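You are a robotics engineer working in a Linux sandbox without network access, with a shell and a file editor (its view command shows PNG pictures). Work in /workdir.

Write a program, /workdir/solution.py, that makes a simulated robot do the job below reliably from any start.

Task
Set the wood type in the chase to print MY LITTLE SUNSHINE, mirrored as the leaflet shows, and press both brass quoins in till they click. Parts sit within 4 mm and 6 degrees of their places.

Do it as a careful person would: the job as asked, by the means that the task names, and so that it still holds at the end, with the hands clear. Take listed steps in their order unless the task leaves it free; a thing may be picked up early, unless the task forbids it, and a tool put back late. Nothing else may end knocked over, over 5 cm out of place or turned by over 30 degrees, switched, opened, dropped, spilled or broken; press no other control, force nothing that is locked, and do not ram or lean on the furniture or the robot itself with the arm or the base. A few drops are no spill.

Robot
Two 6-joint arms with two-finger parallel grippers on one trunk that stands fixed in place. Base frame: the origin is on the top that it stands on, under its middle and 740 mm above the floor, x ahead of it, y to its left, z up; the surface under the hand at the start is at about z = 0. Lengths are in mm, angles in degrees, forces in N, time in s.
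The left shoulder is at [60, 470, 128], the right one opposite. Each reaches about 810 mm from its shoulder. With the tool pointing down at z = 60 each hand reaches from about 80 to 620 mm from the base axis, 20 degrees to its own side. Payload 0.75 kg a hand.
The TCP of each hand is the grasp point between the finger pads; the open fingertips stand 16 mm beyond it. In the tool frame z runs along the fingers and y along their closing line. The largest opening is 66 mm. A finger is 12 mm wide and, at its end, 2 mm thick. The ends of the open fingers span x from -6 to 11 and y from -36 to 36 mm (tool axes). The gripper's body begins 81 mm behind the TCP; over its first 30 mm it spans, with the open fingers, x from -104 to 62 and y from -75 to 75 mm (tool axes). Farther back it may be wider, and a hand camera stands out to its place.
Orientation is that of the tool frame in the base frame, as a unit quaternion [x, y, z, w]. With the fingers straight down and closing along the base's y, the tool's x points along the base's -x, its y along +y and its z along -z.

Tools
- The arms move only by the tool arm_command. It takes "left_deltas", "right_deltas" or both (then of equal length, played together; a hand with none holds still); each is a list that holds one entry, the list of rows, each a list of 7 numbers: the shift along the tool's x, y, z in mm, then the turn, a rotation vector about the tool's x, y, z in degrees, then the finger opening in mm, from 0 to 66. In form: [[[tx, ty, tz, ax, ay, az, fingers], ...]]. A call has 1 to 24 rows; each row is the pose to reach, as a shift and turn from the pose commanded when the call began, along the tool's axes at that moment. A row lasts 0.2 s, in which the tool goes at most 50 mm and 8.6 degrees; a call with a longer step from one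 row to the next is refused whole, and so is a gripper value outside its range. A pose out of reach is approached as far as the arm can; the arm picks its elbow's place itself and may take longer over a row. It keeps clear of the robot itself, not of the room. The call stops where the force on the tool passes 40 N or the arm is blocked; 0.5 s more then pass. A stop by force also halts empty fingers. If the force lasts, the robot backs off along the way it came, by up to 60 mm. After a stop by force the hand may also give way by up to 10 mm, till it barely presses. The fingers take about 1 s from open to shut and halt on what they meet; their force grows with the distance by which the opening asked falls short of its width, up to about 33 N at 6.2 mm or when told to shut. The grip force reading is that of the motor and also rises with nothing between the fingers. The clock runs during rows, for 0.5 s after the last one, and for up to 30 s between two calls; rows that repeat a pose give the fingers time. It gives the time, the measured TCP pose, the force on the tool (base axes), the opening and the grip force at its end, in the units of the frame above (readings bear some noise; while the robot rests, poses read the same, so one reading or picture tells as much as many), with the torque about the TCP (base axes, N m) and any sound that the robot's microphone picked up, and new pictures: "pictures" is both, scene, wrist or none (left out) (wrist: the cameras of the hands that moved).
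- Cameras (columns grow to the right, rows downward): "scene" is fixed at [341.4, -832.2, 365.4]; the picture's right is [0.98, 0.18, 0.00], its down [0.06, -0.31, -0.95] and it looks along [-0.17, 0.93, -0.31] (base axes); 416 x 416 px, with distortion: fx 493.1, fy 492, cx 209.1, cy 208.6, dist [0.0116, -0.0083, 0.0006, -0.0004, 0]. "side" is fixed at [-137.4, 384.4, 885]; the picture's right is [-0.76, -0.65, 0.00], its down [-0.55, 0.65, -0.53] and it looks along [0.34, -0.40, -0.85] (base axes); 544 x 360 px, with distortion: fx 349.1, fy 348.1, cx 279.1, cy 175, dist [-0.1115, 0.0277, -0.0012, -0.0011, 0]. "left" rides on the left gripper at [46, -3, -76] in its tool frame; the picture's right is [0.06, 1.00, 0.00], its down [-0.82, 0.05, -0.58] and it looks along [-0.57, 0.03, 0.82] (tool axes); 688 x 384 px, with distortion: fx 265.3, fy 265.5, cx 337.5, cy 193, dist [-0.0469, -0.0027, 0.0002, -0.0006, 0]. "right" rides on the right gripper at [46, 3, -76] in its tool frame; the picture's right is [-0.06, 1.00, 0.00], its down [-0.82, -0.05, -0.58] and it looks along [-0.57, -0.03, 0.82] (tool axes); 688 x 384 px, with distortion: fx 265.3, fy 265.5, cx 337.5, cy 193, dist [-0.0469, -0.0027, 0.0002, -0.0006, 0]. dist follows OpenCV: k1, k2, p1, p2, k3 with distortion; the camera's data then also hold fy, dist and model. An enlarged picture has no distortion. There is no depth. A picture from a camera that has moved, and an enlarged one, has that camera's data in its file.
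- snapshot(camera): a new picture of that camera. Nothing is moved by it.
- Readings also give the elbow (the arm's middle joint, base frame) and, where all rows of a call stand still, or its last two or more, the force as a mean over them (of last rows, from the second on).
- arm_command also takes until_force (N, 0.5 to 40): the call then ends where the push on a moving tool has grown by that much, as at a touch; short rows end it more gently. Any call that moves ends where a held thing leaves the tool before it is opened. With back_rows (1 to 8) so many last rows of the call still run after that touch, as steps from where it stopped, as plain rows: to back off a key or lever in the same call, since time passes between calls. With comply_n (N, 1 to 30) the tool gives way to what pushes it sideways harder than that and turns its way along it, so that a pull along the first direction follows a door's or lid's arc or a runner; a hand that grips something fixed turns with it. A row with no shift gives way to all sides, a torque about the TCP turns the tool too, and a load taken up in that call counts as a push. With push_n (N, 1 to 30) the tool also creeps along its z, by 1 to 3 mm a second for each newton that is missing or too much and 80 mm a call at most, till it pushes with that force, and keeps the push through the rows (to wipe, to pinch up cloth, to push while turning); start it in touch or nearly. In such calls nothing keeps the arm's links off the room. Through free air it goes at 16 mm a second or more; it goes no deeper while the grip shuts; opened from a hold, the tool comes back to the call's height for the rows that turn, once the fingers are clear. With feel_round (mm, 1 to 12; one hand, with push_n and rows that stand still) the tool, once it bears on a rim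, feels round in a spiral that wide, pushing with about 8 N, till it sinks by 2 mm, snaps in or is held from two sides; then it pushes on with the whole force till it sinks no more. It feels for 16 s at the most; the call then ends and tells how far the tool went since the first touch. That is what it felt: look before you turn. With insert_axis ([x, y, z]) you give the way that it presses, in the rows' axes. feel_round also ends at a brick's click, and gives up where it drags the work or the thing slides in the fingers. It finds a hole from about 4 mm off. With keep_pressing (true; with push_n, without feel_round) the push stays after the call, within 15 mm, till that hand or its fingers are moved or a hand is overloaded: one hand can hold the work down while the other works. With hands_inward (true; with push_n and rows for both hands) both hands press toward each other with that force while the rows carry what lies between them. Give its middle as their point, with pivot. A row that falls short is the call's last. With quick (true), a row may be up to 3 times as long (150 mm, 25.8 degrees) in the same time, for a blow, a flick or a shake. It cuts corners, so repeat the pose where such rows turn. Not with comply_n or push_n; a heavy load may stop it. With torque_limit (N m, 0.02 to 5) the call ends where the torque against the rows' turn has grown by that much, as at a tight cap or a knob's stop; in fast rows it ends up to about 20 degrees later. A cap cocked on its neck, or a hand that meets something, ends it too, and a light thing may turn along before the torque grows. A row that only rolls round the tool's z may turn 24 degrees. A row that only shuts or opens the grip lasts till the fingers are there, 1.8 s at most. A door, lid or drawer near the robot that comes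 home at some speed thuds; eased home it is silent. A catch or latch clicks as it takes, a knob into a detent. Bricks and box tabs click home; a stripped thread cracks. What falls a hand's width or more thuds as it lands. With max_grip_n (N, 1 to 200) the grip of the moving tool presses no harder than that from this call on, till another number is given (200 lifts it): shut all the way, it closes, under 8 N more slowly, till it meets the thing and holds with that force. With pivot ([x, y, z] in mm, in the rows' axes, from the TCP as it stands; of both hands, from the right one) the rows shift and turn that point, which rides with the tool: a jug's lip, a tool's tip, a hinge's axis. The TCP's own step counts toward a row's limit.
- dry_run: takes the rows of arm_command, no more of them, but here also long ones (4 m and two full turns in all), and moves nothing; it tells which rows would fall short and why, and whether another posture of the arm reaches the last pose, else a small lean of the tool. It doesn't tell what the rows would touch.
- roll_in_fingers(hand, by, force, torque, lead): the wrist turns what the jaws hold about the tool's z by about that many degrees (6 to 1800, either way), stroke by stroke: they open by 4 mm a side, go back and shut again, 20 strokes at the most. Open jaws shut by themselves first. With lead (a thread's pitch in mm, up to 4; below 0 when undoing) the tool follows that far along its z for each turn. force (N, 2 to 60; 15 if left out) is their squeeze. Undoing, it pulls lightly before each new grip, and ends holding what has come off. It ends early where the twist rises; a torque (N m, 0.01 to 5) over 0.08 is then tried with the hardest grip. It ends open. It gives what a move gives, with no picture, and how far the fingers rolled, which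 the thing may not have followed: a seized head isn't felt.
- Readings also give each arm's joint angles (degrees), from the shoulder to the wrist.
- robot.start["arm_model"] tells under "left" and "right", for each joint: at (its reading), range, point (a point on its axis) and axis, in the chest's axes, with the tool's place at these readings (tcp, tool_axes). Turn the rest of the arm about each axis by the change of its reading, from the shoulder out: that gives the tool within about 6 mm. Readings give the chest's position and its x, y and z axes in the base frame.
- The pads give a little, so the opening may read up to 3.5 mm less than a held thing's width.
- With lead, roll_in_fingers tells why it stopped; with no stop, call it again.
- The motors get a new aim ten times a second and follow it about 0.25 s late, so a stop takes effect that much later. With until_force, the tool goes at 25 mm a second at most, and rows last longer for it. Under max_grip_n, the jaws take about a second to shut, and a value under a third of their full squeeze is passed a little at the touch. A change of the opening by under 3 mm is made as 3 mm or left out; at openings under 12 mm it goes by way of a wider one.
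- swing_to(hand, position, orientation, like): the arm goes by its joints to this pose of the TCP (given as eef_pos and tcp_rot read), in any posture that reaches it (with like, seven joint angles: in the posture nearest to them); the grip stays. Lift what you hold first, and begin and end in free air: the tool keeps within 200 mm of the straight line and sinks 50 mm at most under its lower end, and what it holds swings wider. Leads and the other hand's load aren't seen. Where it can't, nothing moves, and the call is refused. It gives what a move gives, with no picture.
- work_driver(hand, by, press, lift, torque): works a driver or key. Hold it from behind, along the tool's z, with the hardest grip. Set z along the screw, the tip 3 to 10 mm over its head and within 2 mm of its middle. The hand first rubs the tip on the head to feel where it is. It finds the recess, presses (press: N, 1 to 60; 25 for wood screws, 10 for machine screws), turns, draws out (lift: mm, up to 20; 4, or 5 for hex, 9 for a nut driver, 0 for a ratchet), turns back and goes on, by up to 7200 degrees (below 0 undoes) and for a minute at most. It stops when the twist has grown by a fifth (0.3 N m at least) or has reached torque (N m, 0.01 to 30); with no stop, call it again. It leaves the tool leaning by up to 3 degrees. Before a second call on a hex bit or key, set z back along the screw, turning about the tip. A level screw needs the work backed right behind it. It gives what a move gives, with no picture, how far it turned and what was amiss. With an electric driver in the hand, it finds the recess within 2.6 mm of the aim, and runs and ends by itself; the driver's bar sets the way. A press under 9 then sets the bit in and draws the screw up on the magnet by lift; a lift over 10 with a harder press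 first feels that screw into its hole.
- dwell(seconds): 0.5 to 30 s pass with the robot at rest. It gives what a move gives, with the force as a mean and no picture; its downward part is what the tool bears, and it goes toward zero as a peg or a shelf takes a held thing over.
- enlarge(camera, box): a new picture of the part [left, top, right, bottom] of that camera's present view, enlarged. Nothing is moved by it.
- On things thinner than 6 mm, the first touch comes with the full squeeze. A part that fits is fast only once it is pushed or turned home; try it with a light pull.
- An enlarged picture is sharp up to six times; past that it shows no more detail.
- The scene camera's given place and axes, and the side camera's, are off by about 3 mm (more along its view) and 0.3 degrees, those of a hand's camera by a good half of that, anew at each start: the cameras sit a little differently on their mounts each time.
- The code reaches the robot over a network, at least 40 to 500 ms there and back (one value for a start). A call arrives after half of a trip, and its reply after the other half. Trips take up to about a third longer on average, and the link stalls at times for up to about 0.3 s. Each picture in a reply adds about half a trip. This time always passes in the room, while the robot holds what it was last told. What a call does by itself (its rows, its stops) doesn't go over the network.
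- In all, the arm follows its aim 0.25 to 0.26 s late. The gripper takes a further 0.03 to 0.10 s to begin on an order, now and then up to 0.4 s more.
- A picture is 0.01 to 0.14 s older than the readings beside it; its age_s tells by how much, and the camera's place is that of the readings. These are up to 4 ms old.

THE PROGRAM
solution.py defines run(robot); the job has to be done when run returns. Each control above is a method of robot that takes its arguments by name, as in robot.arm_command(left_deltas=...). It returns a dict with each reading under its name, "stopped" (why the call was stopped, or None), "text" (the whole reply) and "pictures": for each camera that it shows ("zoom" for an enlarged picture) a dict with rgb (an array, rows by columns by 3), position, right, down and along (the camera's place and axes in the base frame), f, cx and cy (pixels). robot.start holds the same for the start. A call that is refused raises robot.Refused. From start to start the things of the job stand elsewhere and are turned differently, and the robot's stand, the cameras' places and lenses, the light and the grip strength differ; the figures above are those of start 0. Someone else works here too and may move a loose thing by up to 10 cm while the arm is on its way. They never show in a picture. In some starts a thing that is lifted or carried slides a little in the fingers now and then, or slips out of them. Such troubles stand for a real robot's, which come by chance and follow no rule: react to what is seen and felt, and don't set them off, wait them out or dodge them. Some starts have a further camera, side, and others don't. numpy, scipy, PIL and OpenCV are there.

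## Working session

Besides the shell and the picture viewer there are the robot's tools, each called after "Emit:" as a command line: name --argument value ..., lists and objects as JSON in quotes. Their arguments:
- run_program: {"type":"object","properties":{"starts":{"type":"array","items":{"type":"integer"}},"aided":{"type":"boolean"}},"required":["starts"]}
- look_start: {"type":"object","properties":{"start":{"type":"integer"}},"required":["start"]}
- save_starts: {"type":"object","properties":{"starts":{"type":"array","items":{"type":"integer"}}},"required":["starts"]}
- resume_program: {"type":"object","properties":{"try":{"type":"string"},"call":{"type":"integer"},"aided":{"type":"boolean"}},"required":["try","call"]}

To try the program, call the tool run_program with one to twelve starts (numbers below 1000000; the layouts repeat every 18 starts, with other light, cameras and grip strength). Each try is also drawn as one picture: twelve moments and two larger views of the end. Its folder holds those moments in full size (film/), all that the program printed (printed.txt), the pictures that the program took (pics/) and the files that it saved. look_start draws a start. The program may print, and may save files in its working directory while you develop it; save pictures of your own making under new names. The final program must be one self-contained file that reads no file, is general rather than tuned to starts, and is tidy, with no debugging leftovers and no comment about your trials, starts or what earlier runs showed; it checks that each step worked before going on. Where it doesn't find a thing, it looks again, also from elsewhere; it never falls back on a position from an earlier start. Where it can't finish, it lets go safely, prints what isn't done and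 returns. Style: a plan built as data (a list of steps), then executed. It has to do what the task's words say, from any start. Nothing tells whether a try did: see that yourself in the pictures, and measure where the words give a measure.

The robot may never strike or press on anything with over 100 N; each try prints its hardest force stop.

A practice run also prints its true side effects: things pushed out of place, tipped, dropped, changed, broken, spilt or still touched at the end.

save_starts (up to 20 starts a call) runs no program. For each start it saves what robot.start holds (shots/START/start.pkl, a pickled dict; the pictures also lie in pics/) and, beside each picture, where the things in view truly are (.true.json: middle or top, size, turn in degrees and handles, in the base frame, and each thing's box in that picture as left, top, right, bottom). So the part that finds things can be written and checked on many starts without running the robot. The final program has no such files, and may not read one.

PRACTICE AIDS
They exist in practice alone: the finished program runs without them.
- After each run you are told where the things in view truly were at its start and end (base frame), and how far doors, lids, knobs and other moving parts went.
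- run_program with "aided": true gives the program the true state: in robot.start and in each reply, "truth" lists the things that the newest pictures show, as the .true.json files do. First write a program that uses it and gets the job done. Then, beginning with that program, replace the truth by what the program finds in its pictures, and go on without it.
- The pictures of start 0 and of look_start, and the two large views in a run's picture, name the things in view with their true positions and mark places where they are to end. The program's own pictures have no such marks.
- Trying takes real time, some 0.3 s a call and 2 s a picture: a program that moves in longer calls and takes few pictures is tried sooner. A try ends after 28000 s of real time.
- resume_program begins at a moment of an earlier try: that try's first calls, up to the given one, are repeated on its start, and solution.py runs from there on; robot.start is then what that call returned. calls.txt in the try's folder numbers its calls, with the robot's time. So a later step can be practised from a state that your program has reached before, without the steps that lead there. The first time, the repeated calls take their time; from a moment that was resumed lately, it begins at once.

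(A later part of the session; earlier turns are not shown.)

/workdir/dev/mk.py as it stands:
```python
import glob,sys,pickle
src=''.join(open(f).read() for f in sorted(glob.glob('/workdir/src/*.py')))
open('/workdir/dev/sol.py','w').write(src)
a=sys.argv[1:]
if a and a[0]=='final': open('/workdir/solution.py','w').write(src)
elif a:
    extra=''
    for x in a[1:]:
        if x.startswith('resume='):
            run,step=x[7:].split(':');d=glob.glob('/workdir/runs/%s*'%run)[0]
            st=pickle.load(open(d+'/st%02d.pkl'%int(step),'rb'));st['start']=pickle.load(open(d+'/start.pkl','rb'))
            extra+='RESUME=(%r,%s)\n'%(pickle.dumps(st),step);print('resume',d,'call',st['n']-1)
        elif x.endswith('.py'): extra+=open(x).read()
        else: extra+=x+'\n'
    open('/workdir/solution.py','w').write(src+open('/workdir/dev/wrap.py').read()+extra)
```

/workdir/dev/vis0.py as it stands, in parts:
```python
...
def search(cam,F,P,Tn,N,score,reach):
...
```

```bash
cd /workdir; grep -E "next_move|see_in_row" runs/029_start166/trace.txt | cut -c1-190; python dev/mk.py final; awk 'length>120' solution.py; python -m pyflakes solution.py 2>/dev/null; wc solution.py; grep -nE "open\(|pickle|print\(|truth|start [0-9]" solution.py; cat src/a_geometry.py src/c_chase.py
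```

```text
 528  984.5   next_move <H [237.3 261.2  18. ] tilt0 yaw144 h s0.78 m0.97> T[279.  -77.   20.8] -> <left ax[1. 0. 0.] z[ 0.  0. -1.] o29 site[144.6   5.7  10.8]>  
 546 1015.6   next_move <H [143.2   7.3  10.5] tilt0 yaw150 h s0.95 m0.95> T[279.  -77.   20.8] -> <right ax[0. 1. 0.] z[ 0.  0. -1.] o34 siteNone>  
 568 1056.1     see_in_row right 1 4 -> <H [278.9 -77.2  21. ] tilt0 yaw-0 h s0.96 m0.95>  
 568 1056.1   next_move <I [280.9 282.7  17.7] tilt0 yaw173 h s0.78 m0.98> T[278.9 -62.7  20.8] -> <left ax[-0. -1. -0.] z[ 0.  0. -1.] o34 siteNone>  
 592 1102.3     see_in_row left 1 5 -> <I [278.9 -62.6  20.7] tilt0 yaw1 h s0.97 m0.98>  
  2128  13254 104836 solution.py
1786:            print(f"A move was stopped and is begun anew: {stop}")
2066:                    print(f"A press was stopped and is begun anew: {stop}")
2126:            print(f"Not done ({trouble}): " + "; ".join(step[0] for step in plan[number:]))
2128:    print("All steps are done.")


# ======================================================================================
# Geometry: lengths in mm, angles in degrees, poses as 4 x 4 matrices
# ======================================================================================

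X, Y, Z = np.eye(3)
SIDES = [X, -X, Y, -Y, Z, -Z]


def unit(v):
    return v / (np.linalg.norm(v, axis=-1, keepdims=True) + 1e-12)


def rot(vector):
    """The rotation matrix of a rotation vector."""
    return cv2.Rodrigues(np.radians(np.asarray(vector, float)))[0]


def rotvec(R):
    return Rotation.from_matrix(R).as_rotvec(degrees=True)


def pose(p=(0, 0, 0), R=None):
    T = np.eye(4)
    T[:3, 3] = p
    if R is not None:
        T[:3, :3] = R
    return T


def screw(x):
    """The pose of six numbers: a shift and a rotation vector."""
    return pose(x[:3], rot(x[3:6]))


def unscrew(T):
    return np.r_[T[:3, 3], rotvec(T[:3, :3])]


def inv(T):
    return pose(-T[:3, :3].T @ T[:3, 3], T[:3, :3].T)


def apart(A, B):
    """The distance and the angle between two poses."""
    return np.linalg.norm(unscrew(inv(A) @ B).reshape(2, 3), axis=1)


def carry(T, points):
    """Points of the frame T, told in its parent frame."""
    return np.asarray(points, float) @ T[:3, :3].T + T[:3, 3]


def shifted(T, offset):
    return pose(offset) @ T


def angle(a, b):
    return np.degrees(np.arccos(np.clip(unit(a) @ unit(b), -1, 1)))


def turn_onto(a, b):
    """The smallest rotation that takes the direction a to b."""
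    return rot(unit(np.cross(a, b)) * angle(a, b))


def hand_down(yaw, pitch=0):
    """Tool axes with the fingers down. The camera looks toward yaw, and steeper by pitch."""
    return rot(Z * yaw) @ rot(Y * (180 + pitch))


def grid(xs, ys, z):
    return np.stack(np.meshgrid(xs, ys, [float(z)], indexing="ij"), -1)[:, :, 0]


def slope(function, x, step=0.01):
    """The value of a function and its Jacobian."""
    value = function(x)
    return value, np.stack([(function(x + step * e) - value) / step for e in np.eye(len(x))], 1)


def box_distance(T, half, points):
    """The signed distance of points from a box."""
    d = np.abs(carry(inv(T), points)) - half
    return np.linalg.norm(np.maximum(d, 0), axis=-1) + np.minimum(d.max(-1), 0)


def box_hides(T, half, eye, points):
    """Which of the points lie behind a box, seen from the eye."""
    start = carry(inv(T), eye)
    way = carry(inv(T), points) - start + 1e-9
    a, b = (-half - start) / way, (half - start) / way
    enter, leave = np.minimum(a, b).max(-1), np.maximum(a, b).min(-1)
    return (enter < leave) & (enter < 1) & (leave > 0)


class Chain:
    """The kinematics of one arm, in the terms of its joint readings."""

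    JOINTS = [0, 1, 3, 4, 5, 6]

    def __init__(self, start, side):
        model = start["arm_model"][side]
        chest = pose(start["chest position"], np.array(start["chest axes"]).T)
        self.at = np.array(model["at"])[self.JOINTS]
        self.range = np.array(model["range"])[self.JOINTS]
        self.axes = unit(np.array(model["axis"])[self.JOINTS] @ chest[:3, :3].T)
        self.points = carry(chest, np.array(model["point"])[self.JOINTS])
        tool = Rotation.from_matrix(chest[:3, :3] @ np.array(model["tool_axes"]).T).as_matrix()
        self.tool = pose(carry(chest, model["tcp"]), tool)
        self.shoulder = self.points[1]
        self.wrist = carry(inv(self.tool), self.points[4])
        self.span = np.linalg.norm(np.diff(self.points[[1, 2, 4]], axis=0), axis=1).sum()

    def frames(self, q):
        """The tool's pose, and each joint's axis and a point on it."""
        R, p, axes, points = np.eye(3), np.zeros(3), [], []
        for axis, point, turn in zip(self.axes, self.points, q - self.at):
            axes.append(R @ axis)
            points.append(R @ point + p)
            R = R @ rot(axis * turn)
            p = points[-1] - R @ point
        return pose(p, R) @ self.tool, np.array(axes), np.array(points)

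    def forward(self, q):
        return self.frames(q)[0]

    def jacobian(self, q):
        T, axes, points = self.frames(q)
        return T, np.vstack([np.radians(np.cross(axes, T[:3, 3] - points).T), axes.T])

    def refine(self, T, q):
        """The joints near q that give the pose T, or None."""
        for _ in range(25):
            now, J = self.jacobian(q)
            error = np.r_[T[:3, 3] - now[:3, 3], rotvec(T[:3, :3] @ now[:3, :3].T)]
            if np.abs(error).max() < 0.002:
                return q
            step = np.linalg.solve(J.T @ J + 1e-4 * np.eye(6), J.T @ error)
            q = q + step * min(1, 25 / np.abs(step).max())
        return None

    def solve(self, T):
        """The joints that give the pose T with the elbow up and the wrist bent down, or None."""
        way = carry(T, self.wrist) - self.shoulder
        if np.linalg.norm(way) > self.span - 2:
            return None
        was = self.points[4] - self.shoulder
        swing = np.degrees(np.arctan2(way[1], way[0]) - np.arctan2(was[1], was[0]))
        q = np.array([self.at[0] + self.axes[0, 2] * swing, 0, 90, 0, 80, 0])
        now, axes, _ = self.frames(q)
        across = (turn_onto(T[:3, 2], now[:3, 2]) @ T[:3, 0]) @ now[:3, :3]
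        q[5] = np.degrees(np.arctan2(across[1], across[0])) * np.sign(axes[5] @ now[:3, 2])
        q = self.refine(T, q)
        return None if q is None else (q + 180) % 360 - 180


# ======================================================================================
# The chase: finding it in a picture, and using it as the gauge for both arms
# ======================================================================================

Sighting = namedtuple("Sighting", "T information share count")


def chase_outline(eye, fine):
    """Points on the chase's edges, with tangents, outward directions and the change of tone there."""
    rows = []

    def add(axis, at, low, high, outward, redder, wall=0.0, z=0.0):
        facing = (eye[axis] - at) * outward
        tone = (0, redder, 0)
        if wall and facing > 0:
            if not fine:
                z -= wall
            elif facing / eye[2] * wall < 1:
                return
            else:
                tone = (-0.4, 0, 0)
        for t in np.arange(low + 2, high - 1.9, 3):
            point = (at, t, z) if axis == 0 else (t, at, z)
            rows.append((point, (Y, X)[axis], (X, Y)[axis] * outward, tone))

    (wide, long), (inner_wide, inner_long) = CHASE_HALF, CHASE_INNER_HALF
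    for s, (middle, end) in zip((1, -1), CHANNELS):
        add(0, s * wide, -long, long, s, 1, FRAME_HEIGHT, FRAME_LIP)
        add(1, s * long, -wide, wide, s, 1, FRAME_HEIGHT, FRAME_LIP)
        add(0, s * inner_wide, -inner_long, inner_long, s, -1)
        add(0, middle - CHANNEL_HALF, -inner_long, end, 1, -1, CHANNEL_DEPTH)
        add(0, middle + CHANNEL_HALF, -inner_long, end, -1, -1, CHANNEL_DEPTH)
        add(1, end, middle - CHANNEL_HALF, middle + CHANNEL_HALF, -1, -1, CHANNEL_DEPTH)
        add(1, -inner_long, s * 40 - 4, s * 40 + 4, 1, 1)
    add(1, inner_long, -inner_wide, inner_wide, 1, -1)
    add(1, -inner_long, -12, 12, 1, 1)
    return [np.array(column, float) for column in zip(*rows)]


def spot_chase(view):
    """Roughly where the blue-green frame with its brown furniture lies in a picture."""
    xs, ys = np.arange(40, 480, 2.0), np.arange(-300, 300, 2.0)
    points = grid(xs, ys, CHASE_TOP)
    seen = view.shows(points)
    if seen.sum() < 500:
        return None
    red = sample(view.tones, view.project(points))[..., 1]
    red = (np.clip(red - np.median(red[seen]), -0.3, 0.3) * seen).astype(np.float32)
    patch = grid(np.arange(-110, 111, 2), np.arange(-140, 141, 2), 0)
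    best, T = -np.inf, None
    for yaw in range(-30, 31, 2):
        x, y, _ = np.moveaxis(patch @ rot(Z * yaw), -1, 0)
        model = np.zeros(x.shape, np.float32)
        model[(abs(x) < CHASE_HALF[0]) & (abs(y) < CHASE_HALF[1])] = -1
        model[(abs(x) < CHASE_INNER_HALF[0]) & (abs(y) < CHASE_INNER_HALF[1])] = 0.7
        for middle, end in CHANNELS:
            model[(abs(x - middle) < CHANNEL_HALF) & (y > -CHASE_INNER_HALF[1]) & (y < end)] = -0.3
        match = cv2.filter2D(red, -1, model, borderType=cv2.BORDER_CONSTANT)
        if match.max() > best:
            i, j = np.unravel_index(match.argmax(), match.shape)
            best, T = match.max(), pose(points[i, j], rot(Z * yaw))
    return T


def fit_chase(view, guess, reaches=(8, 6, 4, 2.5, 1.5, 1.2), spread=(30, 30, 15, 4, 4, 6)):
    """Fits the chase's edges in a picture, beginning at the guess."""
    x, T = np.zeros(6), guess
    for reach in reaches:
        points, tangents, outward, tone = chase_outline(carry(inv(T), view.eye), reach < 2)
        seen = view.shows(carry(T, points))
        if seen.sum() < 30:
            return None
        points, tone, R = points[seen], tone[seen], T[:3, :3]
        found, across, score = find_edges(view, carry(T, points), tangents[seen] @ R.T, outward[seen] @ R.T,
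                                          reach, lambda change: (change * tone[:, None]).sum(-1))
        scale = view.scale(carry(T, points))
        weights = np.clip(score / 0.03, 0, 1) ** 2

        def misfit(x):
            return ((view.project(carry(guess @ screw(x), points)) - found) * across).sum(1)

        x, information = adjust(misfit, x, spread, weights, np.maximum(0.15 * reach * scale, 0.4))
        T = guess @ screw(x)
    good = (np.abs(misfit(x)) < np.maximum(1, 0.45 * scale)) & (weights > 0.3)
    return Sighting(T, information, good.mean(), good.sum())


def sight_chase(view, least=0.6):
    """The chase wherever it is in a picture; None unless at least that share of its edges shows."""
    guess = spot_chase(view)
    seen = guess is not None and fit_chase(view, guess)
    return seen if seen and seen.share > least and seen.count > 140 else None


def on_table(chase):
    """A pose of the chase, made level and put at its proper height."""
    return pose((*chase[:2, 3], CHASE_TOP), turn_onto(chase[:3, 2], Z) @ chase[:3, :3])


class Gauge:
    """Learns the errors of the joint readings and camera mounts from pictures of the chase."""

    # Per arm: six joint offsets, the camera's mount, the arm's foot. Then the chase: x, y, yaw.
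    ARM_SPREAD = [1.5, 1, 1, 3, 2, 3] + [1.5] * 3 + [0.25] * 3 + [0.5] * 3 + [0.05] * 3
    SPREAD = np.array(ARM_SPREAD * 2 + [30, 30, 5])

    def __init__(self, arms, chase):
        self.arms, self.guess = arms, chase
        self.x = np.zeros(len(self.SPREAD))
        self.records = []

    @property
    def chase(self):
        return self._chase(self.x)

    def _chase(self, x):
        return self.guess @ pose((x[-3], x[-2], 0), rot(Z * x[-1]))

    def _errors(self, x, arm):
        return x[:-3].reshape(2, -1)[self.arms.index(arm)]

    def add(self, arm, view, sighting):
        root = np.linalg.cholesky(sighting.information / sighting.count + 1e-9 * np.eye(6)).T
        self.records.append((arm, view.joints, inv(view.T) @ sighting.T, root))

    def _misfit(self, x, record):
        arm, joints, seen, root = record
        camera = arm.camera_pose(joints, self._errors(x, arm))
        return root @ unscrew(inv(camera @ seen) @ self._chase(x))

    def solve(self):
        """Updates both arms. Gives each picture's misfit, about in pixels."""
        for _ in range(4):
            A = np.diag(1 / self.SPREAD ** 2)
            b, sizes = A @ self.x, []
            for record in self.records:
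                r, J = slope(lambda x: self._misfit(x, record), self.x)
                sizes.append(np.linalg.norm(r))
                w = 8 / (1 + (sizes[-1] / max(1.5, np.median(sizes))) ** 2)
                A, b = A + w * J.T @ J, b + w * J.T @ r
            self.x = self.x - np.linalg.solve(A, b)
        for arm in self.arms:
            arm.errors = self._errors(self.x, arm)
        return np.array([np.linalg.norm(self._misfit(self.x, record)) for record in self.records])
```

Emit:
run_program --starts '[202,218,237,259,275,300]'

```text
start 202: the program ran to its end; ended at 1325 s after 852 calls; force stops 0; side effects: none; picture: runs/030_start202/film.png
truly, at the start (base frame, mm): letter m type block middle [299.0, -260.0, 19.0], turned 39.0 degrees; letter y type block middle [354.0, -203.0, 19.0], turned -131.0 degrees; blank spacing block middle [262.0, -316.0, 17.0], turned 97.0 degrees; letter l type block middle [356.0, 261.0, 19.0], turned -93.0 degrees; letter i type block middle [279.0, 281.0, 19.0], turned 83.0 degrees; letter t type block middle [394.0, -296.0, 19.0], turned 98.0 degrees; letter t type block middle [495.0, -25.0, 19.0], turned 10.0 degrees; letter l type block middle [190.0, 224.0, 7.0], turned 37.0 degrees; letter e type block middle [487.0, -104.0, 19.0], turned -85.0 degrees; letter s type block middle [474.0, -259.0, 19.0], turned -160.0 degrees; letter u type block middle [304.0, 177.0, 19.0], turned -170.0 degrees; letter n type block middle [381.0, -336.0, 19.0], turned -118.0 degrees; letter s type block middle [464.0, -171.0, 19.0], turned 105.0 degrees; letter h type block middle [235.0, 260.0, 19.0], turned 53.0 degrees; letter i type block middle [418.0, 66.0, 19.0], turned 110.0 degrees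; letter n type block middle [297.0, -377.0, 19.0], turned -109.0 degrees
truly, at the end (base frame, mm): letter m type block middle [324.0, -142.0, 22.0], turned -90.0 degrees; letter y type block middle [324.0, -123.0, 22.0], turned -90.0 degrees; blank spacing block middle [325.0, -107.0, 20.0], turned 90.0 degrees; letter l type block middle [324.0, -93.0, 22.0], turned -90.0 degrees; letter i type block middle [324.0, -80.0, 22.0], turned 90.0 degrees; letter t type block middle [324.0, -50.0, 22.0], turned -90.0 degrees; letter t type block middle [324.0, -66.0, 22.0], turned -90.0 degrees; letter l type block middle [325.0, -35.0, 22.0], turned -90.0 degrees; letter e type block middle [325.0, -20.0, 22.0], turned -90.0 degrees; letter s type block middle [276.0, -96.0, 22.0], turned 90.0 degrees; letter u type block middle [276.0, -128.0, 22.0], turned -90.0 degrees; letter n type block middle [277.0, -112.0, 22.0], turned -90.0 degrees; letter s type block middle [277.0, -144.0, 22.0], turned -90.0 degrees; letter h type block middle [276.0, -80.0, 22.0], turned -90.0 degrees; letter i type block middle [276.0, -65.0, 22.0], turned 90.0 degrees; letter n type block middle [276.0, -51.0, 22.0], turned -90.0 degrees
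All steps are done.

start 218: the program ran to its end; ended at 1397 s after 862 calls; force stops 0; side effects: none; picture: runs/030_start218/film.png
truly, at the start (base frame, mm): letter m type block middle [118.0, -105.0, 12.0], turned 118.0 degrees; letter y type block middle [501.0, -186.0, 19.0], turned 166.0 degrees; blank spacing block middle [269.0, -276.0, 17.0], turned 64.0 degrees; letter l type block middle [339.0, 309.0, 12.0], turned 17.0 degrees; letter i type block middle [482.0, 241.0, 19.0], turned -120.0 degrees; letter t type block middle [445.0, -349.0, 19.0], turned -144.0 degrees; letter t type block middle [510.0, 15.0, 19.0], turned 22.0 degrees; letter l type block middle [524.0, 200.0, 19.0], turned -41.0 degrees; letter e type block middle [362.0, -195.0, 19.0], turned -170.0 degrees; letter s type block middle [417.0, -135.0, 19.0], turned 60.0 degrees; letter u type block middle [439.0, 259.0, 19.0], turned 157.0 degrees; letter n type block middle [316.0, -285.0, 19.0], turned -132.0 degrees; letter s type block middle [458.0, 19.0, 19.0], turned 171.0 degrees; letter h type block middle [233.0, 274.0, 19.0], turned 100.0 degrees; letter i type block middle [497.0, 109.0, 19.0], turned 157.0 degrees; letter n type block middle [74.0, -123.0, 12.0], turned -88.0 degrees
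truly, at the end (base frame, mm): letter m type block middle [325.0, -139.0, 22.0], turned -90.0 degrees; letter y type block middle [325.0, -121.0, 22.0], turned -90.0 degrees; blank spacing block middle [325.0, -105.0, 20.0], turned 90.0 degrees; letter l type block middle [325.0, -33.0, 22.0], turned -90.0 degrees; letter i type block middle [277.0, -63.0, 22.0], turned -90.0 degrees; letter t type block middle [325.0, -48.0, 22.0], turned -90.0 degrees; letter t type block middle [325.0, -64.0, 22.0], turned -90.0 degrees; letter l type block middle [325.0, -91.0, 22.0], turned -90.0 degrees; letter e type block middle [325.0, -18.0, 22.0], turned -90.0 degrees; letter s type block middle [277.0, -141.0, 22.0], turned 90.0 degrees; letter u type block middle [277.0, -126.0, 22.0], turned -90.0 degrees; letter n type block middle [277.0, -109.0, 22.0], turned 90.0 degrees; letter s type block middle [277.0, -93.0, 22.0], turned 90.0 degrees; letter h type block middle [277.0, -77.0, 22.0], turned -90.0 degrees; letter i type block middle [325.0, -78.0, 22.0], turned 90.0 degrees; letter n type block middle [277.0, -48.0, 22.0], turned 90.0 degrees
All steps are done.

start 237: the program ran to its end; ended at 1253 s after 763 calls; force stops 0; side effects: none; picture: runs/030_start237/film.png
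truly, at the start (base frame, mm): letter m type block middle [88.0, -210.0, 12.0], turned 146.0 degrees; letter y type block middle [360.0, -122.0, 19.0], turned -10.0 degrees; blank spacing block middle [389.0, -412.0, 10.0], turned 139.0 degrees; letter l type block middle [181.0, 273.0, 19.0], turned 92.0 degrees; letter i type block middle [362.0, 308.0, 19.0], turned -131.0 degrees; letter t type block middle [357.0, -262.0, 19.0], turned 50.0 degrees; letter t type block middle [343.0, 73.0, 19.0], turned -174.0 degrees; letter l type block middle [169.0, 311.0, 19.0], turned 146.0 degrees; letter e type block middle [360.0, 6.0, 19.0], turned -8.0 degrees; letter s type block middle [331.0, -65.0, 19.0], turned -171.0 degrees; letter u type block middle [263.0, 294.0, 19.0], turned 83.0 degrees; letter n type block middle [239.0, -140.0, 19.0], turned 61.0 degrees; letter s type block middle [441.0, -75.0, 19.0], turned -17.0 degrees; letter h type block middle [214.0, 338.0, 19.0], turned -71.0 degrees; letter i type block middle [460.0, 113.0, 19.0], turned 15.0 degrees; letter n type block middle [131.0, -153.0, 12.0], turned -55.0 degrees
truly, at the end (base frame, mm): letter m type block middle [274.0, -92.0, 22.0], turned -90.0 degrees; letter y type block middle [275.0, -73.0, 22.0], turned -90.0 degrees; blank spacing block middle [274.0, -57.0, 20.0], turned 90.0 degrees; letter l type block middle [275.0, -43.0, 22.0], turned -90.0 degrees; letter i type block middle [274.0, -30.0, 22.0], turned -90.0 degrees; letter t type block middle [275.0, 0.0, 22.0], turned -90.0 degrees; letter t type block middle [275.0, -16.0, 22.0], turned -90.0 degrees; letter l type block middle [275.0, 15.0, 22.0], turned -90.0 degrees; letter e type block middle [275.0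, 29.0, 22.0], turned -90.0 degrees; letter s type block middle [227.0, -94.0, 22.0], turned -90.0 degrees; letter u type block middle [227.0, -78.0, 22.0], turned -90.0 degrees; letter n type block middle [226.0, -62.0, 22.0], turned 90.0 degrees; letter s type block middle [227.0, -46.0, 22.0], turned -90.0 degrees; letter h type block middle [227.0, -30.0, 22.0], turned 90.0 degrees; letter i type block middle [227.0, -15.0, 22.0], turned 90.0 degrees; letter n type block middle [227.0, -1.0, 22.0], turned 90.0 degrees
All steps are done.

start 259: the program ran to its end; ended at 1307 s after 821 calls; force stops 0; side effects: none; picture: runs/030_start259/film.png
truly, at the start (base frame, mm): letter m type block middle [382.0, -358.0, 10.0], turned -62.0 degrees; letter y type block middle [462.0, 66.0, 19.0], turned -39.0 degrees; blank spacing block middle [283.0, -255.0, 17.0], turned -49.0 degrees; letter l type block middle [178.0, 161.0, 19.0], turned -108.0 degrees; letter i type block middle [237.0, 359.0, 12.0], turned 45.0 degrees; letter t type block middle [371.0, -233.0, 19.0], turned 17.0 degrees; letter t type block middle [443.0, 129.0, 19.0], turned -20.0 degrees; letter l type block middle [244.0, 278.0, 19.0], turned -16.0 degrees; letter e type block middle [433.0, -94.0, 19.0], turned -80.0 degrees; letter s type block middle [392.0, -26.0, 19.0], turned -108.0 degrees; letter u type block middle [290.0, 356.0, 8.0], turned -4.0 degrees; letter n type block middle [118.0, -58.0, 12.0], turned 137.0 degrees; letter s type block middle [408.0, -187.0, 19.0], turned 79.0 degrees; letter h type block middle [392.0, 307.0, 19.0], turned 63.0 degrees; letter i type block middle [344.0, -47.0, 19.0], turned 78.0 degrees; letter n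 type block middle [300.0, -335.0, 19.0], turned -149.0 degrees
truly, at the end (base frame, mm): letter m type block middle [274.0, -91.0, 22.0], turned -90.0 degrees; letter y type block middle [274.0, -73.0, 22.0], turned -90.0 degrees; blank spacing block middle [274.0, -57.0, 20.0], turned -90.0 degrees; letter l type block middle [274.0, -43.0, 22.0], turned -90.0 degrees; letter i type block middle [227.0, -15.0, 22.0], turned 90.0 degrees; letter t type block middle [274.0, 0.0, 22.0], turned -90.0 degrees; letter t type block middle [275.0, -16.0, 22.0], turned -90.0 degrees; letter l type block middle [275.0, 15.0, 22.0], turned -90.0 degrees; letter e type block middle [274.0, 30.0, 22.0], turned -90.0 degrees; letter s type block middle [227.0, -93.0, 22.0], turned 90.0 degrees; letter u type block middle [226.0, -78.0, 22.0], turned -90.0 degrees; letter n type block middle [226.0, -61.0, 22.0], turned 90.0 degrees; letter s type block middle [226.0, -45.0, 22.0], turned -90.0 degrees; letter h type block middle [227.0, -29.0, 22.0], turned -90.0 degrees; letter i type block middle [274.0, -30.0, 22.0], turned -90.0 degrees; letter n type block middle [227.0, 0.0, 22.0], turned -90.0 degrees
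All steps are done.

start 275: the program ran to its end; ended at 1149 s after 753 calls; force stops 0; side effects: none; picture: runs/030_start275/film.png
truly, at the start (base frame, mm): letter m type block middle [319.0, -328.0, 19.0], turned -55.0 degrees; letter y type block middle [409.0, -212.0, 19.0], turned 99.0 degrees; blank spacing block middle [189.0, -357.0, 10.0], turned -69.0 degrees; letter l type block middle [406.0, 314.0, 19.0], turned -12.0 degrees; letter i type block middle [280.0, 257.0, 19.0], turned -76.0 degrees; letter t type block middle [369.0, -319.0, 19.0], turned 95.0 degrees; letter t type block middle [427.0, 216.0, 19.0], turned -52.0 degrees; letter l type block middle [237.0, 244.0, 19.0], turned -112.0 degrees; letter e type block middle [460.0, -61.0, 19.0], turned -26.0 degrees; letter s type block middle [455.0, 45.0, 19.0], turned 151.0 degrees; letter u type block middle [138.0, 320.0, 8.0], turned -19.0 degrees; letter n type block middle [104.0, -181.0, 12.0], turned -44.0 degrees; letter s type block middle [365.0, 107.0, 19.0], turned -164.0 degrees; letter h type block middle [218.0, 360.0, 12.0], turned 157.0 degrees; letter i type block middle [408.0, 103.0, 19.0], turned 82.0 degrees; letter n type block middle [238.0, -328.0, 19.0], turned 86.0 degrees
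truly, at the end (base frame, mm): letter m type block middle [274.0, -92.0, 22.0], turned -90.0 degrees; letter y type block middle [274.0, -73.0, 22.0], turned -90.0 degrees; blank spacing block middle [275.0, -57.0, 20.0], turned -90.0 degrees; letter l type block middle [275.0, 15.0, 22.0], turned -90.0 degrees; letter i type block middle [227.0, -15.0, 22.0], turned 90.0 degrees; letter t type block middle [275.0, 0.0, 22.0], turned -90.0 degrees; letter t type block middle [275.0, -16.0, 22.0], turned -90.0 degrees; letter l type block middle [275.0, -43.0, 22.0], turned -90.0 degrees; letter e type block middle [275.0, 29.0, 22.0], turned -90.0 degrees; letter s type block middle [227.0, -46.0, 22.0], turned -90.0 degrees; letter u type block middle [227.0, -78.0, 22.0], turned -90.0 degrees; letter n type block middle [226.0, -62.0, 22.0], turned 90.0 degrees; letter s type block middle [227.0, -94.0, 22.0], turned -90.0 degrees; letter h type block middle [227.0, -30.0, 22.0], turned -90.0 degrees; letter i type block middle [275.0, -30.0, 22.0], turned 90.0 degrees; letter n type block middle [227.0, -1.0, 22.0], turned 90.0 degrees
All steps are done.

start 300: the program ran to its end; ended at 1506 s after 834 calls; force stops 0; side effects: none; picture: runs/030_start300/film.png
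truly, at the start (base frame, mm): letter m type block middle [136.0, -158.0, 10.0], turned 157.0 degrees; letter y type block middle [355.0, 23.0, 19.0], turned -62.0 degrees; blank spacing block middle [69.0, -131.0, 10.0], turned 124.0 degrees; letter l type block middle [272.0, 196.0, 19.0], turned -113.0 degrees; letter i type block middle [375.0, 305.0, 19.0], turned -121.0 degrees; letter t type block middle [262.0, -329.0, 19.0], turned -164.0 degrees; letter t type block middle [420.0, 33.0, 19.0], turned -99.0 degrees; letter l type block middle [133.0, 258.0, 7.0], turned 7.0 degrees; letter e type block middle [322.0, -187.0, 19.0], turned 17.0 degrees; letter s type block middle [437.0, -160.0, 19.0], turned 146.0 degrees; letter u type block middle [133.0, 167.0, 8.0], turned -61.0 degrees; letter n type block middle [387.0, -269.0, 19.0], turned 139.0 degrees; letter s type block middle [369.0, 118.0, 19.0], turned 175.0 degrees; letter h type block middle [335.0, 290.0, 19.0], turned 123.0 degrees; letter i type block middle [444.0, 165.0, 19.0], turned 112.0 degrees; letter n type block middle [173.0, -307.0, 19.0], turned -98.0 degrees
truly, at the end (base frame, mm): letter m type block middle [274.0, -91.0, 22.0], turned -90.0 degrees; letter y type block middle [274.0, -73.0, 22.0], turned -90.0 degrees; blank spacing block middle [274.0, -57.0, 20.0], turned 90.0 degrees; letter l type block middle [274.0, -43.0, 22.0], turned -90.0 degrees; letter i type block middle [226.0, -15.0, 22.0], turned 90.0 degrees; letter t type block middle [274.0, 0.0, 22.0], turned -90.0 degrees; letter t type block middle [275.0, -16.0, 22.0], turned -90.0 degrees; letter l type block middle [275.0, 15.0, 22.0], turned -90.0 degrees; letter e type block middle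 [274.0, 30.0, 22.0], turned -90.0 degrees; letter s type block middle [227.0, -93.0, 22.0], turned -90.0 degrees; letter u type block middle [227.0, -78.0, 22.0], turned -90.0 degrees; letter n type block middle [227.0, 0.0, 22.0], turned 90.0 degrees; letter s type block middle [227.0, -45.0, 22.0], turned 90.0 degrees; letter h type block middle [227.0, -29.0, 22.0], turned 90.0 degrees; letter i type block middle [274.0, -30.0, 22.0], turned 90.0 degrees; letter n type block middle [227.0, -61.0, 22.0], turned 90.0 degrees
All steps are done.
```

Emit:
run_program --starts '[319,341,366,386,407,430]'

```text
start 319: the program ran to its end; ended at 1332 s after 877 calls; force stops 0; side effects: none; picture: runs/031_start319/film.png
truly, at the start (base frame, mm): letter m type block middle [254.0, -339.0, 19.0], turned -46.0 degrees; letter y type block middle [361.0, -59.0, 19.0], turned -173.0 degrees; blank spacing block middle [195.0, -359.0, 10.0], turned 132.0 degrees; letter l type block middle [265.0, 229.0, 19.0], turned 70.0 degrees; letter i type block middle [319.0, 289.0, 19.0], turned -109.0 degrees; letter t type block middle [153.0, -198.0, 19.0], turned 33.0 degrees; letter t type block middle [344.0, 200.0, 19.0], turned 21.0 degrees; letter l type block middle [40.0, 117.0, 7.0], turned 144.0 degrees; letter e type block middle [229.0, -41.0, 19.0], turned -135.0 degrees; letter s type block middle [262.0, -2.0, 19.0], turned 149.0 degrees; letter u type block middle [154.0, 310.0, 19.0], turned 135.0 degrees; letter n type block middle [162.0, -365.0, 11.0], turned -152.0 degrees; letter s type block middle [226.0, -144.0, 19.0], turned 146.0 degrees; letter h type block middle [213.0, 287.0, 19.0], turned 8.0 degrees; letter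 i type block middle [369.0, 127.0, 19.0], turned -49.0 degrees; letter n type block middle [48.0, -122.0, 15.0], turned -121.0 degrees
truly, at the end (base frame, mm): letter m type block middle [175.0, -92.0, 22.0], turned -90.0 degrees; letter y type block middle [175.0, -73.0, 22.0], turned -90.0 degrees; blank spacing block middle [174.0, -57.0, 20.0], turned 90.0 degrees; letter l type block middle [175.0, -43.0, 22.0], turned -90.0 degrees; letter i type block middle [127.0, -15.0, 22.0], turned 90.0 degrees; letter t type block middle [175.0, -16.0, 22.0], turned -90.0 degrees; letter t type block middle [175.0, 0.0, 22.0], turned -90.0 degrees; letter l type block middle [175.0, 15.0, 22.0], turned -90.0 degrees; letter e type block middle [175.0, 29.0, 22.0], turned -90.0 degrees; letter s type block middle [127.0, -46.0, 22.0], turned 90.0 degrees; letter u type block middle [127.0, -78.0, 22.0], turned -90.0 degrees; letter n type block middle [127.0, -1.0, 22.0], turned -90.0 degrees; letter s type block middle [127.0, -94.0, 22.0], turned 90.0 degrees; letter h type block middle [127.0, -30.0, 22.0], turned 90.0 degrees; letter i type block middle [175.0, -30.0, 22.0], turned 90.0 degrees; letter n type block middle [126.0, -62.0, 22.0], turned -90.0 degrees
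A move was stopped and is begun anew: no way with room
All steps are done.

start 341: the program ran to its end; ended at 1187 s after 761 calls; force stops 0; side effects: none; picture: runs/031_start341/film.png
truly, at the start (base frame, mm): letter m type block middle [84.0, -321.0, 10.0], turned -80.0 degrees; letter y type block middle [383.0, -35.0, 19.0], turned 77.0 degrees; blank spacing block middle [-34.0, -122.0, 10.0], turned 82.0 degrees; letter l type block middle [252.0, 285.0, 19.0], turned -25.0 degrees; letter i type block middle [181.0, 160.0, 19.0], turned 111.0 degrees; letter t type block middle [286.0, -279.0, 19.0], turned -2.0 degrees; letter t type block middle [300.0, -150.0, 19.0], turned 100.0 degrees; letter l type block middle [327.0, 357.0, 7.0], turned -131.0 degrees; letter e type block middle [405.0, -93.0, 19.0], turned 40.0 degrees; letter s type block middle [255.0, -173.0, 19.0], turned -1.0 degrees; letter u type block middle [119.0, 235.0, 19.0], turned 29.0 degrees; letter n type block middle [327.0, -282.0, 19.0], turned -134.0 degrees; letter s type block middle [401.0, -135.0, 19.0], turned -35.0 degrees; letter h type block middle [196.0, 328.0, 19.0], turned -163.0 degrees; letter i type block middle [417.0, 118.0, 19.0], turned 120.0 degrees; letter n type block middle [98.0, -176.0, 15.0], turned -48.0 degrees
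truly, at the end (base frame, mm): letter m type block middle [224.0, -92.0, 22.0], turned -90.0 degrees; letter y type block middle [224.0, -74.0, 22.0], turned -90.0 degrees; blank spacing block middle [224.0, -58.0, 20.0], turned 90.0 degrees; letter l type block middle [225.0, -44.0, 22.0], turned -90.0 degrees; letter i type block middle [224.0, -31.0, 22.0], turned -90.0 degrees; letter t type block middle [225.0, -1.0, 22.0], turned -90.0 degrees; letter t type block middle [224.0, -17.0, 22.0], turned -90.0 degrees; letter l type block middle [225.0, 14.0, 22.0], turned -90.0 degrees; letter e type block middle [225.0, 29.0, 22.0], turned -90.0 degrees; letter s type block middle [177.0, -94.0, 22.0], turned -90.0 degrees; letter u type block middle [176.0, -79.0, 22.0], turned -90.0 degrees; letter n type block middle [176.0, -1.0, 22.0], turned -90.0 degrees; letter s type block middle [176.0, -46.0, 22.0], turned -90.0 degrees; letter h type block middle [177.0, -30.0, 22.0], turned 90.0 degrees; letter i type block middle [177.0, -16.0, 22.0], turned 90.0 degrees; letter n type block middle [176.0, -62.0, 22.0], turned 90.0 degrees
All steps are done.

start 366: the program ran to its end; ended at 1422 s after 735 calls; force stops 0; side effects: none; picture: runs/031_start366/film.png
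truly, at the start (base frame, mm): letter m type block middle [192.0, -315.0, 19.0], turned 1.0 degrees; letter y type block middle [356.0, 5.0, 19.0], turned 59.0 degrees; blank spacing block middle [7.0, -99.0, 10.0], turned -84.0 degrees; letter l type block middle [268.0, 317.0, 19.0], turned -36.0 degrees; letter i type block middle [243.0, 359.0, 12.0], turned -155.0 degrees; letter t type block middle [326.0, -269.0, 19.0], turned 145.0 degrees; letter t type block middle [420.0, 201.0, 19.0], turned 93.0 degrees; letter l type block middle [206.0, 132.0, 19.0], turned -81.0 degrees; letter e type block middle [423.0, -31.0, 19.0], turned 26.0 degrees; letter s type block middle [422.0, -86.0, 19.0], turned 168.0 degrees; letter u type block middle [178.0, 247.0, 19.0], turned 25.0 degrees; letter n type block middle [241.0, -360.0, 12.0], turned 144.0 degrees; letter s type block middle [383.0, -39.0, 19.0], turned 51.0 degrees; letter h type block middle [398.0, 337.0, 19.0], turned -72.0 degrees; letter i type block middle [430.0, 135.0, 19.0], turned -4.0 degrees; letter n type block middle [267.0, -134.0, 19.0], turned 94.0 degrees
truly, at the end (base frame, mm): letter m type block middle [274.0, -92.0, 22.0], turned -90.0 degrees; letter y type block middle [273.0, -74.0, 22.0], turned -90.0 degrees; blank spacing block middle [274.0, -58.0, 20.0], turned -90.0 degrees; letter l type block middle [274.0, 14.0, 22.0], turned -90.0 degrees; letter i type block middle [226.0, -16.0, 22.0], turned -90.0 degrees; letter t type block middle [274.0, -17.0, 22.0], turned -90.0 degrees; letter t type block middle [274.0, -1.0, 22.0], turned -90.0 degrees; letter l type block middle [274.0, -44.0, 22.0], turned -90.0 degrees; letter e type block middle [275.0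, 29.0, 22.0], turned -90.0 degrees; letter s type block middle [226.0, -46.0, 22.0], turned -90.0 degrees; letter u type block middle [226.0, -79.0, 22.0], turned -90.0 degrees; letter n type block middle [226.0, -1.0, 22.0], turned -90.0 degrees; letter s type block middle [226.0, -94.0, 22.0], turned 90.0 degrees; letter h type block middle [226.0, -30.0, 22.0], turned 90.0 degrees; letter i type block middle [274.0, -31.0, 22.0], turned -90.0 degrees; letter n type block middle [226.0, -62.0, 22.0], turned -90.0 degrees
All steps are done.

start 386: the program ran to its end; ended at 1252 s after 772 calls; force stops 0; side effects: none; picture: runs/031_start386/film.png
truly, at the start (base frame, mm): letter m type block middle [223.0, -320.0, 19.0], turned -102.0 degrees; letter y type block middle [300.0, -215.0, 19.0], turned 165.0 degrees; blank spacing block middle [165.0, -212.0, 17.0], turned -138.0 degrees; letter l type block middle [421.0, 258.0, 19.0], turned 165.0 degrees; letter i type block middle [461.0, 259.0, 19.0], turned -122.0 degrees; letter t type block middle [295.0, -313.0, 19.0], turned -2.0 degrees; letter t type block middle [348.0, -106.0, 19.0], turned 147.0 degrees; letter l type block middle [324.0, 361.0, 11.0], turned -160.0 degrees; letter e type block middle [395.0, -96.0, 19.0], turned -74.0 degrees; letter s type block middle [469.0, -49.0, 19.0], turned 23.0 degrees; letter u type block middle [237.0, 256.0, 19.0], turned 117.0 degrees; letter n type block middle [100.0, -74.0, 12.0], turned -130.0 degrees; letter s type block middle [437.0, -123.0, 19.0], turned 99.0 degrees; letter h type block middle [182.0, 267.0, 19.0], turned 6.0 degrees; letter i type block middle [425.0, 150.0, 19.0], turned -135.0 degrees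; letter n type block middle [251.0, -215.0, 19.0], turned 69.0 degrees
truly, at the end (base frame, mm): letter m type block middle [274.0, -92.0, 22.0], turned -90.0 degrees; letter y type block middle [274.0, -74.0, 22.0], turned -90.0 degrees; blank spacing block middle [274.0, -58.0, 20.0], turned -90.0 degrees; letter l type block middle [274.0, -44.0, 22.0], turned -90.0 degrees; letter i type block middle [226.0, -16.0, 22.0], turned -90.0 degrees; letter t type block middle [274.0, -1.0, 22.0], turned -90.0 degrees; letter t type block middle [274.0, -17.0, 22.0], turned -90.0 degrees; letter l type block middle [275.0, 14.0, 22.0], turned -90.0 degrees; letter e type block middle [274.0, 29.0, 22.0], turned -90.0 degrees; letter s type block middle [226.0, -46.0, 22.0], turned -90.0 degrees; letter u type block middle [227.0, -79.0, 22.0], turned -90.0 degrees; letter n type block middle [227.0, -62.0, 22.0], turned 90.0 degrees; letter s type block middle [226.0, -94.0, 22.0], turned 90.0 degrees; letter h type block middle [227.0, -30.0, 22.0], turned -90.0 degrees; letter i type block middle [275.0, -31.0, 22.0], turned -90.0 degrees; letter n type block middle [226.0, -1.0, 22.0], turned -90.0 degrees
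All steps are done.

start 407: the program ran to its end; ended at 1527 s after 764 calls; force stops 0; side effects: none; picture: runs/031_start407/film.png
truly, at the start (base frame, mm): letter m type block middle [309.0, -263.0, 19.0], turned 85.0 degrees; letter y type block middle [464.0, -99.0, 19.0], turned 68.0 degrees; blank spacing block middle [148.0, -316.0, 10.0], turned 20.0 degrees; letter l type block middle [303.0, 253.0, 19.0], turned 7.0 degrees; letter i type block middle [186.0, 156.0, 19.0], turned 12.0 degrees; letter t type block middle [258.0, -186.0, 19.0], turned -32.0 degrees; letter t type block middle [358.0, -2.0, 19.0], turned 46.0 degrees; letter l type block middle [183.0, 361.0, 11.0], turned -19.0 degrees; letter e type block middle [433.0, 11.0, 19.0], turned 174.0 degrees; letter s type block middle [339.0, -120.0, 19.0], turned -22.0 degrees; letter u type block middle [229.0, 338.0, 19.0], turned 159.0 degrees; letter n type block middle [109.0, -132.0, 12.0], turned -51.0 degrees; letter s type block middle [394.0, -97.0, 19.0], turned -142.0 degrees; letter h type block middle [360.0, 314.0, 19.0], turned 40.0 degrees; letter i type block middle [431.0, 215.0, 19.0], turned 43.0 degrees; letter n type block middle [215.0, -196.0, 19.0], turned -57.0 degrees
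truly, at the end (base frame, mm): letter m type block middle [274.0, -93.0, 22.0], turned -90.0 degrees; letter y type block middle [275.0, -74.0, 22.0], turned -90.0 degrees; blank spacing block middle [275.0, -58.0, 20.0], turned 90.0 degrees; letter l type block middle [275.0, -44.0, 22.0], turned -90.0 degrees; letter i type block middle [275.0, -31.0, 22.0], turned -90.0 degrees; letter t type block middle [275.0, -1.0, 22.0], turned -90.0 degrees; letter t type block middle [275.0, -17.0, 22.0], turned -90.0 degrees; letter l type block middle [275.0, 14.0, 22.0], turned -90.0 degrees; letter e type block middle [275.0, 28.0, 22.0], turned -90.0 degrees; letter s type block middle [226.0, -95.0, 22.0], turned -90.0 degrees; letter u type block middle [226.0, -79.0, 22.0], turned -90.0 degrees; letter n type block middle [227.0, -2.0, 22.0], turned 90.0 degrees; letter s type block middle [227.0, -47.0, 22.0], turned -90.0 degrees; letter h type block middle [227.0, -31.0, 22.0], turned -90.0 degrees; letter i type block middle [227.0, -16.0, 22.0], turned 90.0 degrees; letter n type block middle [227.0, -63.0, 22.0], turned -90.0 degrees
All steps are done.

start 430: the program ran to its end; ended at 1579 s after 863 calls; force stops 0; side effects: none; picture: runs/031_start430/film.png
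truly, at the start (base frame, mm): letter m type block middle [270.0, -208.0, 19.0], turned -118.0 degrees; letter y type block middle [466.0, -215.0, 19.0], turned -150.0 degrees; blank spacing block middle [108.0, -141.0, 10.0], turned 146.0 degrees; letter l type block middle [327.0, 367.0, 7.0], turned -126.0 degrees; letter i type block middle [149.0, 164.0, 12.0], turned 179.0 degrees; letter t type block middle [246.0, -384.0, 12.0], turned 102.0 degrees; letter t type block middle [430.0, 97.0, 19.0], turned -127.0 degrees; letter l type block middle [310.0, 310.0, 19.0], turned -103.0 degrees; letter e type block middle [310.0, -145.0, 19.0], turned 96.0 degrees; letter s type block middle [332.0, 21.0, 19.0], turned -164.0 degrees; letter u type block middle [178.0, 300.0, 19.0], turned -179.0 degrees; letter n type block middle [347.0, -388.0, 12.0], turned 30.0 degrees; letter s type block middle [389.0, -43.0, 19.0], turned 142.0 degrees; letter h type block middle [224.0, 279.0, 19.0], turned -12.0 degrees; letter i type block middle [371.0, 82.0, 19.0], turned -34.0 degrees; letter n type block middle [143.0, -193.0, 9.0], turned 140.0 degrees
truly, at the end (base frame, mm): letter m type block middle [275.0, -90.0, 22.0], turned -90.0 degrees; letter y type block middle [275.0, -72.0, 22.0], turned -90.0 degrees; blank spacing block middle [275.0, -56.0, 20.0], turned 90.0 degrees; letter l type block middle [275.0, 16.0, 22.0], turned -90.0 degrees; letter i type block middle [227.0, -14.0, 22.0], turned -90.0 degrees; letter t type block middle [274.0, 1.0, 22.0], turned -90.0 degrees; letter t type block middle [275.0, -15.0, 22.0], turned -90.0 degrees; letter l type block middle [275.0, -42.0, 22.0], turned -90.0 degrees; letter e type block middle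 [274.0, 31.0, 22.0], turned -90.0 degrees; letter s type block middle [226.0, -92.0, 22.0], turned 90.0 degrees; letter u type block middle [227.0, -77.0, 22.0], turned -90.0 degrees; letter n type block middle [226.0, -60.0, 22.0], turned -90.0 degrees; letter s type block middle [227.0, -44.0, 22.0], turned 90.0 degrees; letter h type block middle [227.0, -28.0, 22.0], turned -90.0 degrees; letter i type block middle [275.0, -29.0, 22.0], turned -90.0 degrees; letter n type block middle [227.0, 1.0, 22.0], turned 90.0 degrees
All steps are done.
```

```bash
cd /workdir; ls runs/030_start202 runs/030_start202/pics | head -20; ls runs/030_start202/pics | tail -12; cat > dev/fin.py <<'E'
import glob,json,cv2,numpy as np,re
ims=[]
for d in sorted(glob.glob('/workdir/runs/03[01]_*')):
    fs=[f for f in sorted(glob.glob(d+'/pics/*.png'),key=lambda f:int(re.findall(r'(\d+)_\w+\.png',f)[0])) if re.search(r'_(left|right)\.png',f)]
    im=cv2.imread(fs[-1]);im=cv2.resize(im[20:330,120:570],(426,293),interpolation=cv2.INTER_CUBIC)
    cv2.putText(im,d.split('start')[1]+' '+fs[-1].split('/')[-1],(5,20),0,.55,(0,255,255),2);ims.append(im)
cv2.imwrite('/workdir/dev/final_views.png',np.vstack([np.hstack(ims[i:i+3]) for i in range(0,12,3)]))
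E
python dev/fin.py; python dev/mk.py >/dev/null; cmp dev/sol.py solution.py && echo same
```

```text
runs/030_start202:
calls.txt
film
film.png
pics
printed.txt
solution.py

runs/030_start202/pics:
000_left.json
000_left.png
000_right.json
000_right.png
000_scene.json
000_scene.png
000_side.json
000_side.png
006_right.json
006_right.png
010_right.json
904_zoom.json
904_zoom.png
906_right.json
906_right.png
907_zoom.json
907_zoom.png
908_zoom.json
908_zoom.png
909_zoom.json
909_zoom.png
910_zoom.json
910_zoom.png
same
```

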